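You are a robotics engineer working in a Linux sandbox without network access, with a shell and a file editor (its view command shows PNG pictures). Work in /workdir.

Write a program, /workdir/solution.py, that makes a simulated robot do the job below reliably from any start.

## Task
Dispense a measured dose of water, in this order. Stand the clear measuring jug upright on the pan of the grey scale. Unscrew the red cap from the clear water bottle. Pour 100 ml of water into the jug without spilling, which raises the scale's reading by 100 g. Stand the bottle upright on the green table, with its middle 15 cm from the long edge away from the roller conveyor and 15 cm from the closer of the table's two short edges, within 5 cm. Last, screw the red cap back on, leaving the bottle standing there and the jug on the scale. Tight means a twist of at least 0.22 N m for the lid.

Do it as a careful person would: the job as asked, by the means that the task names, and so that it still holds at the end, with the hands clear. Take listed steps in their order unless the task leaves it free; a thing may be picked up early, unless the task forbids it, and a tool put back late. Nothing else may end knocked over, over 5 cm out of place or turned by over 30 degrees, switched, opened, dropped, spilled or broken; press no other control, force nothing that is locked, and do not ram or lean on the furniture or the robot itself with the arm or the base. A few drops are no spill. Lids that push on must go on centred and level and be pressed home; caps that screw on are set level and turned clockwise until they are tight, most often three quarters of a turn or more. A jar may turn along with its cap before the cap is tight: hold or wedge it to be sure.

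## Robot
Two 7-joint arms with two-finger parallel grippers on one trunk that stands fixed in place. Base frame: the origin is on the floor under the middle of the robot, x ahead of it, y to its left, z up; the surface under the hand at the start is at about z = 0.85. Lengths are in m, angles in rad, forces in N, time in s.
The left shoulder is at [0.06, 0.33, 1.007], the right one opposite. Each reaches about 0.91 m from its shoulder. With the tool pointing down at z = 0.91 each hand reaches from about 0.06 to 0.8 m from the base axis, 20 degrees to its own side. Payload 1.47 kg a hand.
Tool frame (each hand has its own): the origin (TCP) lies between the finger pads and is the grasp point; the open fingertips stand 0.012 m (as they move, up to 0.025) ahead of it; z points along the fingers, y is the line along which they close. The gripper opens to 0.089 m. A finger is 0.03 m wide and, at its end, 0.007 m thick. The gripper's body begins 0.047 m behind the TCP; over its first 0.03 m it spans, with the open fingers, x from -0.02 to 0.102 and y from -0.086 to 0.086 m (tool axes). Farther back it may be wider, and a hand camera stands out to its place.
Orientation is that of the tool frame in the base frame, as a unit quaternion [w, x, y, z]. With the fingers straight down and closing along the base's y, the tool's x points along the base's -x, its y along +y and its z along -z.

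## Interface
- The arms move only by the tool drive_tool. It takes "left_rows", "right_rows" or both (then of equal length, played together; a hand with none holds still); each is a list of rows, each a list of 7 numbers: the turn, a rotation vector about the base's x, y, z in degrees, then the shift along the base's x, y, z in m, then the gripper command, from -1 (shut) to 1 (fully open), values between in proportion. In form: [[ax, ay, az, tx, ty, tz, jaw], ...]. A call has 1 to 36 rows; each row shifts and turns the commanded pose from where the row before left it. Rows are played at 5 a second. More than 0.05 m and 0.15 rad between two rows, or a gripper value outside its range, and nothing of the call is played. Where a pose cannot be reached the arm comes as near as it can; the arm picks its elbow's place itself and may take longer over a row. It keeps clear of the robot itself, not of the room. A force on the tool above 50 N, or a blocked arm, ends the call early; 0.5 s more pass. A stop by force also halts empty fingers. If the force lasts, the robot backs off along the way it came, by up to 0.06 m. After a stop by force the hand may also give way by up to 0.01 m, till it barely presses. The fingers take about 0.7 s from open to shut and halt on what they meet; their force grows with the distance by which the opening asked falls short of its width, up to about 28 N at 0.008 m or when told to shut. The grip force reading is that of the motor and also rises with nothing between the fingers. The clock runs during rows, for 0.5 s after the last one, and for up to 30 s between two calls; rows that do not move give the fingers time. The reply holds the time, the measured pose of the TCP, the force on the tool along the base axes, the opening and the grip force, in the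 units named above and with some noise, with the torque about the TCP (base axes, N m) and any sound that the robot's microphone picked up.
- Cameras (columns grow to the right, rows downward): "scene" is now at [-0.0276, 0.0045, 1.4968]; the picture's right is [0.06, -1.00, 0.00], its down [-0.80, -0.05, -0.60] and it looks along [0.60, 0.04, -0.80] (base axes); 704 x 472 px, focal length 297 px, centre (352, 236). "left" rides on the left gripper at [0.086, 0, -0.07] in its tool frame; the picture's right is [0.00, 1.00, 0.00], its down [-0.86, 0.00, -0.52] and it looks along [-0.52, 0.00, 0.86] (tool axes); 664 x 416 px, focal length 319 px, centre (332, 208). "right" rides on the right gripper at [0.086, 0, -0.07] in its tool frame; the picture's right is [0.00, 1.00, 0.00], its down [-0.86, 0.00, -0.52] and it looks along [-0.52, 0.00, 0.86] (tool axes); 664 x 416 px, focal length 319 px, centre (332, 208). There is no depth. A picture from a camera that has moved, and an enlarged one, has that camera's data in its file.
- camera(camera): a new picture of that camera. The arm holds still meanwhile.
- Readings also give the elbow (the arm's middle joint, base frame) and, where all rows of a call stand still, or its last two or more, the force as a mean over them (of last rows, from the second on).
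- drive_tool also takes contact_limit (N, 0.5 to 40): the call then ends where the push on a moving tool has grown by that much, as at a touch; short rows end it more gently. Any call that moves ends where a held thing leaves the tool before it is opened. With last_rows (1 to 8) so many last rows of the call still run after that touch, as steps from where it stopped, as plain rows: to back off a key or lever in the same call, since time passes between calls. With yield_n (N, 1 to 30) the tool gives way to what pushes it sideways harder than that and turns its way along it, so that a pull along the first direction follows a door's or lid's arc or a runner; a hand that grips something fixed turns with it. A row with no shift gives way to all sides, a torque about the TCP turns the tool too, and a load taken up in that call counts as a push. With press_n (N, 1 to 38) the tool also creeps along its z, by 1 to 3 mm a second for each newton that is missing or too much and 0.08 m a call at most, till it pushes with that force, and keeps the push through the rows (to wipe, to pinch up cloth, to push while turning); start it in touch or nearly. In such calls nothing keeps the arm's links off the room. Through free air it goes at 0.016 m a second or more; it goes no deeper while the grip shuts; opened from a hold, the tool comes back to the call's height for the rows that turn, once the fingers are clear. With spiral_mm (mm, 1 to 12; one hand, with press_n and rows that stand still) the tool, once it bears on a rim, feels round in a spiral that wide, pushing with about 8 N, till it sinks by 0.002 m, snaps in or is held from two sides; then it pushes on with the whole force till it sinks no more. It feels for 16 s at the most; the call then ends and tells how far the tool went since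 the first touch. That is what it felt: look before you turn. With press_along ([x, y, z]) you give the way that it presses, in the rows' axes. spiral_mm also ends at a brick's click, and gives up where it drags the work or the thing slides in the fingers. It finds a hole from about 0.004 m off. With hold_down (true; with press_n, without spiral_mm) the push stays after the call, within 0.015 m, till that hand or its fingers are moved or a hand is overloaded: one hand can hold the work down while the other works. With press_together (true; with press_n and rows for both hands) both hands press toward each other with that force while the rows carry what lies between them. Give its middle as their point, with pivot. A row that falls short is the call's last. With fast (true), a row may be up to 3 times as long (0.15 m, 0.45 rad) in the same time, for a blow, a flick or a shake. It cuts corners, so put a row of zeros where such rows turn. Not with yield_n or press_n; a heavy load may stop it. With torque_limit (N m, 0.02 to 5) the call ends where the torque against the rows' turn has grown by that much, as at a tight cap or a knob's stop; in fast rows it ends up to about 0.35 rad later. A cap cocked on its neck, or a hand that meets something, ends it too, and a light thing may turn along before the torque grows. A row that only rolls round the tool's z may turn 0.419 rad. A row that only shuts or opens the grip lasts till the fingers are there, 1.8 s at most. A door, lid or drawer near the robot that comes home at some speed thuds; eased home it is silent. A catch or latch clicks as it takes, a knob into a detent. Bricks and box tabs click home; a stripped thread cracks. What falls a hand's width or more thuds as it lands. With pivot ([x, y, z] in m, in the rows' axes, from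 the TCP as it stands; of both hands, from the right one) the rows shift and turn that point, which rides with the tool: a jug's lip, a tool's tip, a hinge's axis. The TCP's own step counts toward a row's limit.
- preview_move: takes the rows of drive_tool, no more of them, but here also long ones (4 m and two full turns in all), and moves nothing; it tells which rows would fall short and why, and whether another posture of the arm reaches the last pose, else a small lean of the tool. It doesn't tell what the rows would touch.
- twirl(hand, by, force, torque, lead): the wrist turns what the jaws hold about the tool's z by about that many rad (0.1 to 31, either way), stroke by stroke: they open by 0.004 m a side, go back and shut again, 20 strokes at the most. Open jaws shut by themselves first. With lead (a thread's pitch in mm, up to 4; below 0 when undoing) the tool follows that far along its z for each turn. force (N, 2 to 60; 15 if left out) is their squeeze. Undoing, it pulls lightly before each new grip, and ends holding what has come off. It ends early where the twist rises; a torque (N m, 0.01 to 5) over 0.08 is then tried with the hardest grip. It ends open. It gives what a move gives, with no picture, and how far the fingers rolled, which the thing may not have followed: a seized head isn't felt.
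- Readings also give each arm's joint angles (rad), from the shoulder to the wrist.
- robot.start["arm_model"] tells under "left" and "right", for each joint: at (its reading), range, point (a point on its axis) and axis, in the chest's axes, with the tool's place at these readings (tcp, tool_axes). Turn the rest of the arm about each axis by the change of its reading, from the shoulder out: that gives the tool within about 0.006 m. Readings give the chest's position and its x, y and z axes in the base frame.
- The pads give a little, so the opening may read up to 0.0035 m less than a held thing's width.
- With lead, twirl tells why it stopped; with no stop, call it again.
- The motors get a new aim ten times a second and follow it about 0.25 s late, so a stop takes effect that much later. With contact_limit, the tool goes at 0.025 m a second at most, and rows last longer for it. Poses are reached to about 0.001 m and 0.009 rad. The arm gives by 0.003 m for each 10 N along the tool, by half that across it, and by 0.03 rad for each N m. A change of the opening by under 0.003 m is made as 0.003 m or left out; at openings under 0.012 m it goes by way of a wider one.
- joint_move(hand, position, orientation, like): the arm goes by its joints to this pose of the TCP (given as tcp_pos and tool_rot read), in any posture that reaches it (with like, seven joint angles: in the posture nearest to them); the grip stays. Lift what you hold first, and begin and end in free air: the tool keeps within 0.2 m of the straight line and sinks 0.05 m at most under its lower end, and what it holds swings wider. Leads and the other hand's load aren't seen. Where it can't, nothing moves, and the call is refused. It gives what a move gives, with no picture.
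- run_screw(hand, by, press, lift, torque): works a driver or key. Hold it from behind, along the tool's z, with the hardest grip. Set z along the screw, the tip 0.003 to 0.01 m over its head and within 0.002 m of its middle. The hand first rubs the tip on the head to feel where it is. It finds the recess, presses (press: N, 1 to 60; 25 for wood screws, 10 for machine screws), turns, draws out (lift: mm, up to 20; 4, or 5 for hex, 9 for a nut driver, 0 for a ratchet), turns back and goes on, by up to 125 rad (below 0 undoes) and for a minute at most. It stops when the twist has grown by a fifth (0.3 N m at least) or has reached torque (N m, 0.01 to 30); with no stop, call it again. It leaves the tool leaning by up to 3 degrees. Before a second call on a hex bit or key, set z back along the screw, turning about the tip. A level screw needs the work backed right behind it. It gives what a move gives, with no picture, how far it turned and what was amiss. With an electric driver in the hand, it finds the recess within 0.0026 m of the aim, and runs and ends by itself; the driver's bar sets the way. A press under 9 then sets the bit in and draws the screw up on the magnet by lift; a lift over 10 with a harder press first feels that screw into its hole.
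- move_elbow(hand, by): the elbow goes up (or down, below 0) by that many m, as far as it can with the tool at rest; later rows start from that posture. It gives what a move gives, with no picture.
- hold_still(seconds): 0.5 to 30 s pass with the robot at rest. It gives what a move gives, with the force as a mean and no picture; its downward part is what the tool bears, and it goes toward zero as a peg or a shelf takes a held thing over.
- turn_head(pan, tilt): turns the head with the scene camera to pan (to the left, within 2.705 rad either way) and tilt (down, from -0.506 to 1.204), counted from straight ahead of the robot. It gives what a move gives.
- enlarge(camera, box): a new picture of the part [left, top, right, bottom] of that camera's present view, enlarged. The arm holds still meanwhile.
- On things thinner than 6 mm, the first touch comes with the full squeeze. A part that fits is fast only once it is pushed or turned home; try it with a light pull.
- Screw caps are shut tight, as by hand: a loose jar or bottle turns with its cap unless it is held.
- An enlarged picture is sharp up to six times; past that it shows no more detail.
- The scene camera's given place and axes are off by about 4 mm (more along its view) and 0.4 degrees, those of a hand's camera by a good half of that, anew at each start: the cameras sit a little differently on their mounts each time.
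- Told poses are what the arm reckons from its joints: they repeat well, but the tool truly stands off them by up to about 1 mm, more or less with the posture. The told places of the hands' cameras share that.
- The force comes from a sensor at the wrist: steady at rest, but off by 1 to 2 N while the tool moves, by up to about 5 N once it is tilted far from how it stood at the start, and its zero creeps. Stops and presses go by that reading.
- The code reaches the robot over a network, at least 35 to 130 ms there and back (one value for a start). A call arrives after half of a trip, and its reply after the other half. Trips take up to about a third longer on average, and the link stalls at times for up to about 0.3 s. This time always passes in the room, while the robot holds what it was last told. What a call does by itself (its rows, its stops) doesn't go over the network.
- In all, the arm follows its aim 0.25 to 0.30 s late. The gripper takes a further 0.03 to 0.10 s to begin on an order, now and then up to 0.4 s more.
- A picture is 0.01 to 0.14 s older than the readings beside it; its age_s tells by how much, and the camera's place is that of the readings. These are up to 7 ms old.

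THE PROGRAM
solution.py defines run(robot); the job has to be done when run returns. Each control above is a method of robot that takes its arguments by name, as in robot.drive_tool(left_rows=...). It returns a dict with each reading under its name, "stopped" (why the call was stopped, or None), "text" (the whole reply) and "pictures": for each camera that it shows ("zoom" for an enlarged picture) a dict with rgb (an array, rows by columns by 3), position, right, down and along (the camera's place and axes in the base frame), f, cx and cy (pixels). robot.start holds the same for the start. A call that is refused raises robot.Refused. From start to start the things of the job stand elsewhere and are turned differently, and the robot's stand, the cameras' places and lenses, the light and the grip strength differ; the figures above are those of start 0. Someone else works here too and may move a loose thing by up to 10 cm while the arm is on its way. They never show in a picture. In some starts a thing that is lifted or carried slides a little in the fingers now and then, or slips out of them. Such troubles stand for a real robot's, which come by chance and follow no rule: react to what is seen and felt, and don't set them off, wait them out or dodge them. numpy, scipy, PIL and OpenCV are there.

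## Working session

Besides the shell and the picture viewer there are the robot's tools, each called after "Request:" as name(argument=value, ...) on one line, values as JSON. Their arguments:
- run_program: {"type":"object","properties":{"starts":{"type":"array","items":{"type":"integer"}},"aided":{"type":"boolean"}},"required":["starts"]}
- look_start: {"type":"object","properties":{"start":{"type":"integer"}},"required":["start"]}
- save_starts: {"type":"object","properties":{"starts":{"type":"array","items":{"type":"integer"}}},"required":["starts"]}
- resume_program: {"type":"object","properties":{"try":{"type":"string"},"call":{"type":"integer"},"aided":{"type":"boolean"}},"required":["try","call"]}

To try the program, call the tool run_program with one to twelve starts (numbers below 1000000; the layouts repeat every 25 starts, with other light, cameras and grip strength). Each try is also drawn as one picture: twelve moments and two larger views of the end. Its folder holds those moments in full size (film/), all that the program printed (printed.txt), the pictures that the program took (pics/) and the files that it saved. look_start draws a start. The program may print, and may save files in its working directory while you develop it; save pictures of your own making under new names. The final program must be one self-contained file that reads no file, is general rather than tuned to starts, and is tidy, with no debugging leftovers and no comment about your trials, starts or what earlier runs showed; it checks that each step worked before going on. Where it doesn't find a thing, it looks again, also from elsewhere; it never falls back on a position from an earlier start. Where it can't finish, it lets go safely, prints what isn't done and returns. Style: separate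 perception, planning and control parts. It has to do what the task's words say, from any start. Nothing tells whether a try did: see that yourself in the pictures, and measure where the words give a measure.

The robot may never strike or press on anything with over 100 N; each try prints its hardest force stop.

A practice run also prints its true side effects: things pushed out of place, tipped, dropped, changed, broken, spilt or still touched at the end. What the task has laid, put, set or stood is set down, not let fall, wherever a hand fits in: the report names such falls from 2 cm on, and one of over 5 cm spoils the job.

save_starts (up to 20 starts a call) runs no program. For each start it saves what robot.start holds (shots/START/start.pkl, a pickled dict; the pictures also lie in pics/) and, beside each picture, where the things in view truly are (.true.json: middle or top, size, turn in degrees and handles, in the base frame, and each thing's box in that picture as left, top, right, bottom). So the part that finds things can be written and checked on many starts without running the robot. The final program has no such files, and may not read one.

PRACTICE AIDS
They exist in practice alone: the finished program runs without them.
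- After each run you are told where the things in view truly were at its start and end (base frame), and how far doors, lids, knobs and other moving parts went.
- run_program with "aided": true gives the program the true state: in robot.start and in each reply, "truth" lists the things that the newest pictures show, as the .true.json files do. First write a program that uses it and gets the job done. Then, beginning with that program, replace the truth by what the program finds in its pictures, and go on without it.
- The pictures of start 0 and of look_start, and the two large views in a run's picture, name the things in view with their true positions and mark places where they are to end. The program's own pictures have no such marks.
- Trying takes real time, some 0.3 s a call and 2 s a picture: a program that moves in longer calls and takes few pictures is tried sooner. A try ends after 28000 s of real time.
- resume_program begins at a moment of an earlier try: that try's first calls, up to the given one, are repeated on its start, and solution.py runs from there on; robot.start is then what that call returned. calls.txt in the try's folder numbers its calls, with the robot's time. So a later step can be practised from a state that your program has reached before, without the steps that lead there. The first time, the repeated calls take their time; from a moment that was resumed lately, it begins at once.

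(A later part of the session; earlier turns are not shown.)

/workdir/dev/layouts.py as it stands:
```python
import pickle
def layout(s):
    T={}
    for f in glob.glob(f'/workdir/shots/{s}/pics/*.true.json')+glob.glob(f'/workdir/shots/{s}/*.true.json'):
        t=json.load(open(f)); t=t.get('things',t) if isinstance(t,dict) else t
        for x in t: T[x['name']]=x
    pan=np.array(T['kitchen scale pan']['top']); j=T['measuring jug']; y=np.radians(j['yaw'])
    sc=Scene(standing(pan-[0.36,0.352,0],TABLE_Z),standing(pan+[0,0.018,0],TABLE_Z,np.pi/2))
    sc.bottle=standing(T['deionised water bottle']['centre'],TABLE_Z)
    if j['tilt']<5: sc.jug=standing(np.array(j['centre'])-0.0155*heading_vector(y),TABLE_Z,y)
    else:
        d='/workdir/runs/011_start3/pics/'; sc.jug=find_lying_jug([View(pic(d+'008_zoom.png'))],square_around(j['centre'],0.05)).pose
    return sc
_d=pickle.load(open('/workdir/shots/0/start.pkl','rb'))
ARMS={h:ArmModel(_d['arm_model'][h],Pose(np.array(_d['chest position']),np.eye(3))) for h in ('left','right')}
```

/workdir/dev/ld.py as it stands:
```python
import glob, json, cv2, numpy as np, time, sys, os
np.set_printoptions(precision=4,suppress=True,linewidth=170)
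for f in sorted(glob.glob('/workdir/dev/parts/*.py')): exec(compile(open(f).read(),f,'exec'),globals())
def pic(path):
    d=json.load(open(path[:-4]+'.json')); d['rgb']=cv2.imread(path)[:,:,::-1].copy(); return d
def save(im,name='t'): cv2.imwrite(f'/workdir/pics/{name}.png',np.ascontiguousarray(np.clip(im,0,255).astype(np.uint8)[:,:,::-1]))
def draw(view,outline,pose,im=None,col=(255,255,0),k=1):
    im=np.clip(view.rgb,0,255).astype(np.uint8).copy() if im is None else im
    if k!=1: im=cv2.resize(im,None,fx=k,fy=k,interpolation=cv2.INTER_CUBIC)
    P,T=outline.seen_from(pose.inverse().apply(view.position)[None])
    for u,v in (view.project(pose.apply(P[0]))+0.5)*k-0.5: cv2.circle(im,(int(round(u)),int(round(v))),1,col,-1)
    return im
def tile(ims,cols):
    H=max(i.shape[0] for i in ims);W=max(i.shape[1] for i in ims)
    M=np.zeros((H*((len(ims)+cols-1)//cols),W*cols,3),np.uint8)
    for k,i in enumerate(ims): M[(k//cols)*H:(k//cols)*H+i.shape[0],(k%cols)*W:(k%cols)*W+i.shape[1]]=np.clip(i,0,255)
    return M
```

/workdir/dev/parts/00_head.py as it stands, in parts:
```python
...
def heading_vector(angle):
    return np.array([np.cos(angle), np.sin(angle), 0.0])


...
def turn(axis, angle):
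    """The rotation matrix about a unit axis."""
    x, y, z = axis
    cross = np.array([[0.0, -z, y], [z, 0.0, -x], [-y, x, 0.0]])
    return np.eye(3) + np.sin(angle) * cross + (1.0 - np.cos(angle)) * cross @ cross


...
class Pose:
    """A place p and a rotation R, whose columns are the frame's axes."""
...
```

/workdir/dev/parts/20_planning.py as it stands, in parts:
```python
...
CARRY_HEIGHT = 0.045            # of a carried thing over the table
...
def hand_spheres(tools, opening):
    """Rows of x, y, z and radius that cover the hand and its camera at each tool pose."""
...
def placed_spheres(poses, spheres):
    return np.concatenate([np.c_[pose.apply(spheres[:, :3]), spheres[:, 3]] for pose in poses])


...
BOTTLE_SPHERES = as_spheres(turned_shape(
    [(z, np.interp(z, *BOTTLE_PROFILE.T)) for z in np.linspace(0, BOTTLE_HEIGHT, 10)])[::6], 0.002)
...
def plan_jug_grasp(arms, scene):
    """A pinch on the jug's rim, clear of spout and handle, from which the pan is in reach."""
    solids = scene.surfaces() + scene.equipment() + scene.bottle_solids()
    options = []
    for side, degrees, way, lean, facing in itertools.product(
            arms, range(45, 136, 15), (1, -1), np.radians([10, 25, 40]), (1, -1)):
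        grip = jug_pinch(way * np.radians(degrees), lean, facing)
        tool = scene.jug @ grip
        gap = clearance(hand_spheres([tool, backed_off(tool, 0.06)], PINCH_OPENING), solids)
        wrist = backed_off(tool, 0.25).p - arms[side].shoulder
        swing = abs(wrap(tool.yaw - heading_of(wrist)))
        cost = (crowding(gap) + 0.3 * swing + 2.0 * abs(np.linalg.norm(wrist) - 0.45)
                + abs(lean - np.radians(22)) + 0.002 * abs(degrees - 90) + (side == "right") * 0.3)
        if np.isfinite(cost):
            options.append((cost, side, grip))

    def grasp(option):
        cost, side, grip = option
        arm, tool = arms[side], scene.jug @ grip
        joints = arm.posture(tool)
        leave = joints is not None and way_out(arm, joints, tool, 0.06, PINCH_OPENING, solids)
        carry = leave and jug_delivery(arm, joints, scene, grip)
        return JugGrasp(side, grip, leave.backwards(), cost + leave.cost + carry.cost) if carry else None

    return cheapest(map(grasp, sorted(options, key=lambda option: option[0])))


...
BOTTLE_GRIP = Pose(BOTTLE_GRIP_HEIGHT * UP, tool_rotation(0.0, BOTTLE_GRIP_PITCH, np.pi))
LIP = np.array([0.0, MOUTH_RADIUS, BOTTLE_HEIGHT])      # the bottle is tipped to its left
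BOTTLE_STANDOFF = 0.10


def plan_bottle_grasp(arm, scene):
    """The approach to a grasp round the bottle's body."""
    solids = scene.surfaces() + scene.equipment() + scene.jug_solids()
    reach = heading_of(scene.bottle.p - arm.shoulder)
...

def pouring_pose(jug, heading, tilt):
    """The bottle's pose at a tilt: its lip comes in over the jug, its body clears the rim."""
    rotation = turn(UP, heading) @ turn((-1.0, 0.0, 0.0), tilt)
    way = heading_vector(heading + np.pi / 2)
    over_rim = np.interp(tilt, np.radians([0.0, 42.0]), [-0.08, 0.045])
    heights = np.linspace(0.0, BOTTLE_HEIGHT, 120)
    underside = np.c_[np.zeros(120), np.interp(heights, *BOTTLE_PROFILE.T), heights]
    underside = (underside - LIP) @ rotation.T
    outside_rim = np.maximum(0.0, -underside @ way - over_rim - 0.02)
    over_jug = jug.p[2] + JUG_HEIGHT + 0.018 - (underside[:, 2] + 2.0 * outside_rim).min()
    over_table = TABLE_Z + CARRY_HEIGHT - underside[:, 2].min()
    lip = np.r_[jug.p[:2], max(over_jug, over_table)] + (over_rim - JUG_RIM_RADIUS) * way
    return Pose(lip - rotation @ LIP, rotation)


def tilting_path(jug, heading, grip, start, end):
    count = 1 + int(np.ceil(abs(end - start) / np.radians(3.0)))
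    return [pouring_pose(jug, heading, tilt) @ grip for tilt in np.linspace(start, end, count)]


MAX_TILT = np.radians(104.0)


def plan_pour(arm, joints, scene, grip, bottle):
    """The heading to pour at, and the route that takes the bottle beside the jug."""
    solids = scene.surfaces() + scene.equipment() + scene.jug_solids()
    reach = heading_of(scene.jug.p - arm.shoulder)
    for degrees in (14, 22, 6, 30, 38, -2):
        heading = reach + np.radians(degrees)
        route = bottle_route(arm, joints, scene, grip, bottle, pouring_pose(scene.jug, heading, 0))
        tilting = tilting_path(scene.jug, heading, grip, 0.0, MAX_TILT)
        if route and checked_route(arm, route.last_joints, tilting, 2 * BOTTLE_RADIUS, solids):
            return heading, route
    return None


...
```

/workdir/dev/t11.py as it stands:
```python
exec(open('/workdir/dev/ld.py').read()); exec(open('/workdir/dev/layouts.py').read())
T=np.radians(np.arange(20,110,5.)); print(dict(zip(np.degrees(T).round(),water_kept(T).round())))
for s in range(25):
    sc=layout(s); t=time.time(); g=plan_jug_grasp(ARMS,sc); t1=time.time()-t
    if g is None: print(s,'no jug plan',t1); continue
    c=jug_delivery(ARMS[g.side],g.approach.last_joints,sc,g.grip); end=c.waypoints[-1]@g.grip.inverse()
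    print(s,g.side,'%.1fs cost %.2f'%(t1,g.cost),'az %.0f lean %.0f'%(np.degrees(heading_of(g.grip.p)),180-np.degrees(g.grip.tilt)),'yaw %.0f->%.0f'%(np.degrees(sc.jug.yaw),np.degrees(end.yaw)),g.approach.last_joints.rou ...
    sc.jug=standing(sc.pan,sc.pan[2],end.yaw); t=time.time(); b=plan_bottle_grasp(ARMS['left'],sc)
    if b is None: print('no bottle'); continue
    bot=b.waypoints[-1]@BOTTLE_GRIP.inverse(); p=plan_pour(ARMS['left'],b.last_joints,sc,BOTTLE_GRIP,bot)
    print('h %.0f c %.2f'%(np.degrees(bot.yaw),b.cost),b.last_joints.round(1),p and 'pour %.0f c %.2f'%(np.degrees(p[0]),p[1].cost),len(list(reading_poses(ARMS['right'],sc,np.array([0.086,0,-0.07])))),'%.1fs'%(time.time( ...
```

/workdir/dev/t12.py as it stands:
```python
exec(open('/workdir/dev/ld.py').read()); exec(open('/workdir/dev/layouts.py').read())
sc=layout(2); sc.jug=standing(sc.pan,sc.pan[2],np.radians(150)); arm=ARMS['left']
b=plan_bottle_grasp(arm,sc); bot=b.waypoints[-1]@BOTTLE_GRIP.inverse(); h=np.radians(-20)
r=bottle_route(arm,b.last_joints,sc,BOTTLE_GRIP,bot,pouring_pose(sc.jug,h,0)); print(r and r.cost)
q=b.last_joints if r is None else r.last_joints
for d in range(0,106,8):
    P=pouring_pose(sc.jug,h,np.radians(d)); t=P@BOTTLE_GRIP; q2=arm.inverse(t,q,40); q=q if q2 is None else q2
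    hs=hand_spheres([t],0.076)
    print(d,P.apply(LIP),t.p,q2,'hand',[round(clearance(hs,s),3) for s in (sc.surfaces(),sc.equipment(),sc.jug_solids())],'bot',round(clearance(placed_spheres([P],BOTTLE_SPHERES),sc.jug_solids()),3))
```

```bash
cd /workdir; python - <<'E'
s=open('/workdir/dev/parts/20_planning.py').read()
a=s.index('def pouring_pose'); b=s.index('def tilting_path')
s=s[:a]+'''def pouring_pose(jug, heading, tilt):
    """The bottle's pose at a tilt: its lip comes in over the jug, the rest clears the rim."""
    rotation = turn(UP, heading) @ turn((-1.0, 0.0, 0.0), tilt)
    past_rim = np.interp(tilt, np.radians([0.0, 55.0]), [-0.11, 0.04])
    lip = (past_rim - JUG_RIM_RADIUS) * heading_vector(heading + np.pi / 2)
    spheres = placed_spheres([Pose(lip - rotation @ LIP, rotation)], POURER_SPHERES)
    undersides = spheres[:, 2] - spheres[:, 3]
    beside = np.hypot(spheres[:, 0], spheres[:, 1]) - spheres[:, 3] - JUG_RIM_RADIUS - 0.014
    over_jug = jug.p[2] + JUG_HEIGHT + 0.016 - (undersides + 4.0 * np.maximum(beside, 0.0)).min()
    over_table = TABLE_Z + CARRY_HEIGHT - undersides.min()
    return Pose(np.r_[jug.p[:2], max(over_jug, over_table)] + lip - rotation @ LIP, rotation)


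'''+s[b:]
s=s.replace('''BOTTLE_STANDOFF = 0.10
''','''BOTTLE_STANDOFF = 0.10
MAX_TILT = np.radians(104.0)
POURER_SPHERES = np.r_[hand_spheres([BOTTLE_GRIP], 2 * BOTTLE_RADIUS), BOTTLE_SPHERES,
                       [(0.0, np.interp(z, *BOTTLE_PROFILE.T), z, 0.0)
                        for z in np.linspace(0.0, BOTTLE_HEIGHT, 120)]]
''').replace('''MAX_TILT = np.radians(104.0)


def plan_pour''','def plan_pour')
s=s.replace('''+ 2.0 * abs(np.linalg.norm(wrist) - 0.45)
                + abs(lean - np.radians(22)) + 0.002 * abs(degrees - 90) + (side == "right") * 0.3)''','''+ 4.0 * abs(np.linalg.norm(wrist) - 0.45)
                + abs(lean - np.radians(22)) + 0.002 * abs(degrees - 90))''')
open('/workdir/dev/parts/20_planning.py','w').write(s)
E
python dev/t12.py | cut -c1-32,110-; python dev/t11.py | tail -25
```

```text
1.797418021245205
0 [ 0.5924 -0.2063  1.14  ] [ 0.5] hand [0.057, 0.217, 0.057] bot 0.083
8 [ 0.5998 -0.1858  1.141 ] [ 0.9] hand [0.062, 0.215, 0.052] bot 0.079
16 [ 0.6073 -0.1653  1.1373] [ 033] hand [0.066, 0.214, 0.049] bot 0.072
24 [ 0.6148 -0.1448  1.129 ] [ 04 ] hand [0.07, 0.213, 0.046] bot 0.062
32 [ 0.6222 -0.1243  1.1161] [ 064] hand [0.072, 0.211, 0.042] bot 0.048
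40 [ 0.6297 -0.1038  1.0989] [ 081] hand [0.074, 0.21, 0.039] bot 0.033
48 [ 0.6371 -0.0833  1.0869] [ 011] hand [0.077, 0.208, 0.034] bot 0.021
56 [ 0.6437 -0.0654  1.0966] [ 014] hand [0.096, 0.206, 0.03] bot 0.02
64 [ 0.6437 -0.0654  1.0782] [ 02 ] hand [0.09, 0.21, 0.043] bot 0.021
72 [ 0.6437 -0.0654  1.0645] [ 054] hand [0.09, 0.214, 0.054] bot 0.02
80 [ 0.6437 -0.0654  1.0544] [ 053] hand [0.096, 0.216, 0.062] bot 0.019
88 [ 0.6437 -0.0654  1.0472] [ 041] hand [0.105, 0.218, 0.069] bot 0.02
96 [ 0.6437 -0.0654  1.0396] [ 073] hand [0.116, 0.217, 0.072] bot 0.022
104 [ 0.6437 -0.0654  1.0318] [ 448] hand [0.126, 0.213, 0.071] bot 0.017
0 right 0.6s cost 1.21 az 60 lean 25 yaw 89->30 [ 0.8 -0.3  0.5  2.4 -0.1  0.5  0.2] | h -20 c 1.51 [ 1.2  0.2 -0.1  2.3 -2.2  1.  -0.5] pour -21 c 1.80 4 0.1s
1 left 0.5s cost 1.32 az 105 lean 25 yaw -88->-45 [ 0.5 -0.3 -0.4  2.4  0.4  1.  -1.4] | h -28 c 1.51 [ 1.3  0.3 -0.   2.2 -2.2  1.  -0.5] pour -11 c 1.98 4 0.1s
2 left 0.6s cost 1.14 az -75 lean 11 yaw 120->150 [ 0.4 -0.3 -0.1  2.3  0.1  0.9 -0.5] | h -27 c 1.51 [ 1.2  0.6 -0.   1.8 -2.2  0.9 -0.6] pour -19 c 1.80 4 0.1s
3 left 0.6s cost 4.14 az -90 lean 40 yaw 137->165 [-0.2  0.2  1.1  2.8 -2.2  1.8  1.7] | h -12 c 1.51 [ 1.2 -0.  -0.1  2.6 -2.2  1.1 -0.5] pour -15 c 1.96 4 0.1s
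4 left 0.7s cost 1.25 az 90 lean 25 yaw -60->-30 [ 0.5 -0.3 -0.3  2.4  0.4  0.8 -1.1] | h -15 c 1.51 [ 1.1  0.2 -0.1  2.2 -2.2  1.  -0.5] pour -13 c 1.88 4 0.1s
5 right 0.5s cost 1.05 az -75 lean 25 yaw 24->30 [ 0.7  0.1  0.3  2.1 -0.1  0.5  0.4] | h -23 c 1.51 [ 1.2  0.4 -0.1  2.  -2.2  0.9 -0.6] pour -15 c 1.80 4 0.1s
6 left 0.5s cost 0.85 az -90 lean 11 yaw -12->-15 [ 0.5 -0.3  0.1  2.3 -0.1  0.9  0.4] | h -15 c 1.51 [ 1.1  0.2 -0.1  2.3 -2.2  1.  -0.5] pour -11 c 1.79 4 0.1s
7 left 0.6s cost 1.12 az -45 lean 25 yaw -95->-45 [ 0.5 -0.2 -0.3  2.3  0.3  0.6 -1. ] | h -15 c 1.51 [ 1.1  0.2 -0.1  2.3 -2.2  1.  -0.5] pour -15 c 1.82 4 0.1s
8 right 0.5s cost 0.82 az 60 lean 25 yaw 89->30 [ 0.7 -0.2  0.3  2.4 -0.   0.5 -0. ] | h -25 c 1.51 [ 1.2  0.4 -0.   2.  -2.2  0.9 -0.6] pour -17 c 1.73 4 0.1s
9 left 0.6s cost 1.35 az 60 lean 11 yaw -140->-165 [ 0.4 -0.3  0.   2.4 -0.2  1.   0.7] | h -9 c 1.51 [ 1.1 -0.  -0.1  2.6 -2.2  1.1 -0.5] pour -15 c 2.03 4 0.1s
10 left 0.5s cost 0.98 az 90 lean 11 yaw 4->15 [ 0.3 -0.2 -0.2  2.3 -0.   0.9  0.2] | h -26 c 1.51 [ 1.1  0.7 -0.   1.5 -2.1  0.8 -0.7] pour -17 c 1.86 4 0.1s
11 left 0.5s cost 1.31 az 105 lean 11 yaw -55->-45 [ 0.3 -0.4 -0.3  2.5  0.   1.  -0.6] | h -18 c 1.51 [ 1.2  0.1 -0.1  2.4 -2.2  1.  -0.5] pour -11 c 1.88 4 0.1s
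12 left 0.5s cost 1.10 az -75 lean 25 yaw 103->150 [ 0.5 -0.2 -0.3  2.4  0.4  0.8 -1.1] | h -24 c 1.51 [ 1.2  0.2 -0.1  2.3 -2.2  1.  -0.5] pour -11 c 1.91 4 0.1s
13 left 0.6s cost 0.79 az -105 lean 11 yaw -176->180 [ 0.3 -0.3 -0.2  2.4  0.   0.9 -0.1] | h -16 c 1.51 [ 1.2 -0.1 -0.1  2.7 -2.2  1.1 -0.5] pour -11 c 2.00 4 0.1s
14 left 0.7s cost 0.90 az -135 lean 25 yaw 48->30 [ 0.4 -0.1  0.2  2.3 -0.4  0.7  0.9] | h -24 c 1.51 [ 1.2  0.4 -0.   2.  -2.2  0.9 -0.6] pour -9 c 1.98 4 0.1s
15 left 0.8s cost 0.83 az -135 lean 11 yaw 13->15 [ 0.5 -0.2  0.   2.3 -0.1  0.9 -0. ] | h -23 c 1.51 [ 1.3 -0.1 -0.   2.7 -2.1  1.1 -0.5] pour -21 c 2.02 4 0.2s
16 right 0.6s cost 0.72 az 120 lean 25 yaw -165->-165 [ 0.7 -0.2  0.1  2.4  0.2  0.5 -0.2] | h -26 c 1.51 [ 1.2  0.4 -0.   2.1 -2.2  1.  -0.5] pour -15 c 1.87 4 0.1s
17 right 0.5s cost 0.74 az -45 lean 25 yaw -158->180 [ 0.8 -0.1  0.3  2.3  0.   0.5 -0.1] | h -21 c 1.51 [ 1.2  0.  -0.1  2.5 -2.2  1.1 -0.5] pour -13 c 1.86 4 0.1s
18 left 0.6s cost 1.33 az -105 lean 11 yaw -168->180 [ 0.3 -0.6 -0.2  2.6 -0.1  0.9  0.1] | h -21 c 1.51 [ 1.2  0.2 -0.1  2.3 -2.2  1.  -0.5] pour -15 c 1.86 4 0.1s
19 right 0.5s cost 0.91 az -90 lean 25 yaw -125->-150 [ 0.7  0.1  0.3  2.1 -0.2  0.5  0.1] | h -18 c 1.51 [ 1.1  0.3 -0.1  2.1 -2.2  1.  -0.5] pour -3 c 1.92 4 0.2s
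20 right 0.6s cost 0.99 az -90 lean 25 yaw 27->30 [ 0.6  0.   0.2  2.2 -0.2  0.5  0.5] | h -26 c 1.51 [ 1.2  0.4 -0.   2.  -2.2  0.9 -0.6] pour -13 c 1.98 4 0.1s
21 left 0.6s cost 1.29 az 90 lean 11 yaw -8->-15 [ 0.3 -0.6 -0.2  2.6 -0.   0.9  0.1] | h -25 c 1.51 [ 1.2  0.5 -0.   1.8 -2.2  0.9 -0.6] pour -19 c 1.77 4 0.1s
22 left 0.5s cost 0.76 az 45 lean 25 yaw 42->30 [ 0.3 -0.1 -0.2  2.3  0.1  0.5 -0. ] | h -18 c 1.51 [ 1.1  0.5 -0.1  1.9 -2.2  0.9 -0.6] pour -13 c 1.77 4 0.1s
23 left 0.5s cost 0.78 az -90 lean 11 yaw 147->150 [ 0.5 -0.2 -0.   2.3  0.1  0.9 -0.1] | h -17 c 1.51 [ 1.2  0.2 -0.1  2.3 -2.2  1.  -0.5] pour -21 c 1.79 4 0.1s
24 left 0.8s cost 1.07 az -60 lean 11 yaw 123->150 [ 0.4 -0.3 -0.1  2.4  0.1  0.9 -0.2] | h -13 c 1.51 [ 1.   0.5 -0.1  1.8 -2.2  0.8 -0.6] pour -13 c 1.66 4 0.1s
```

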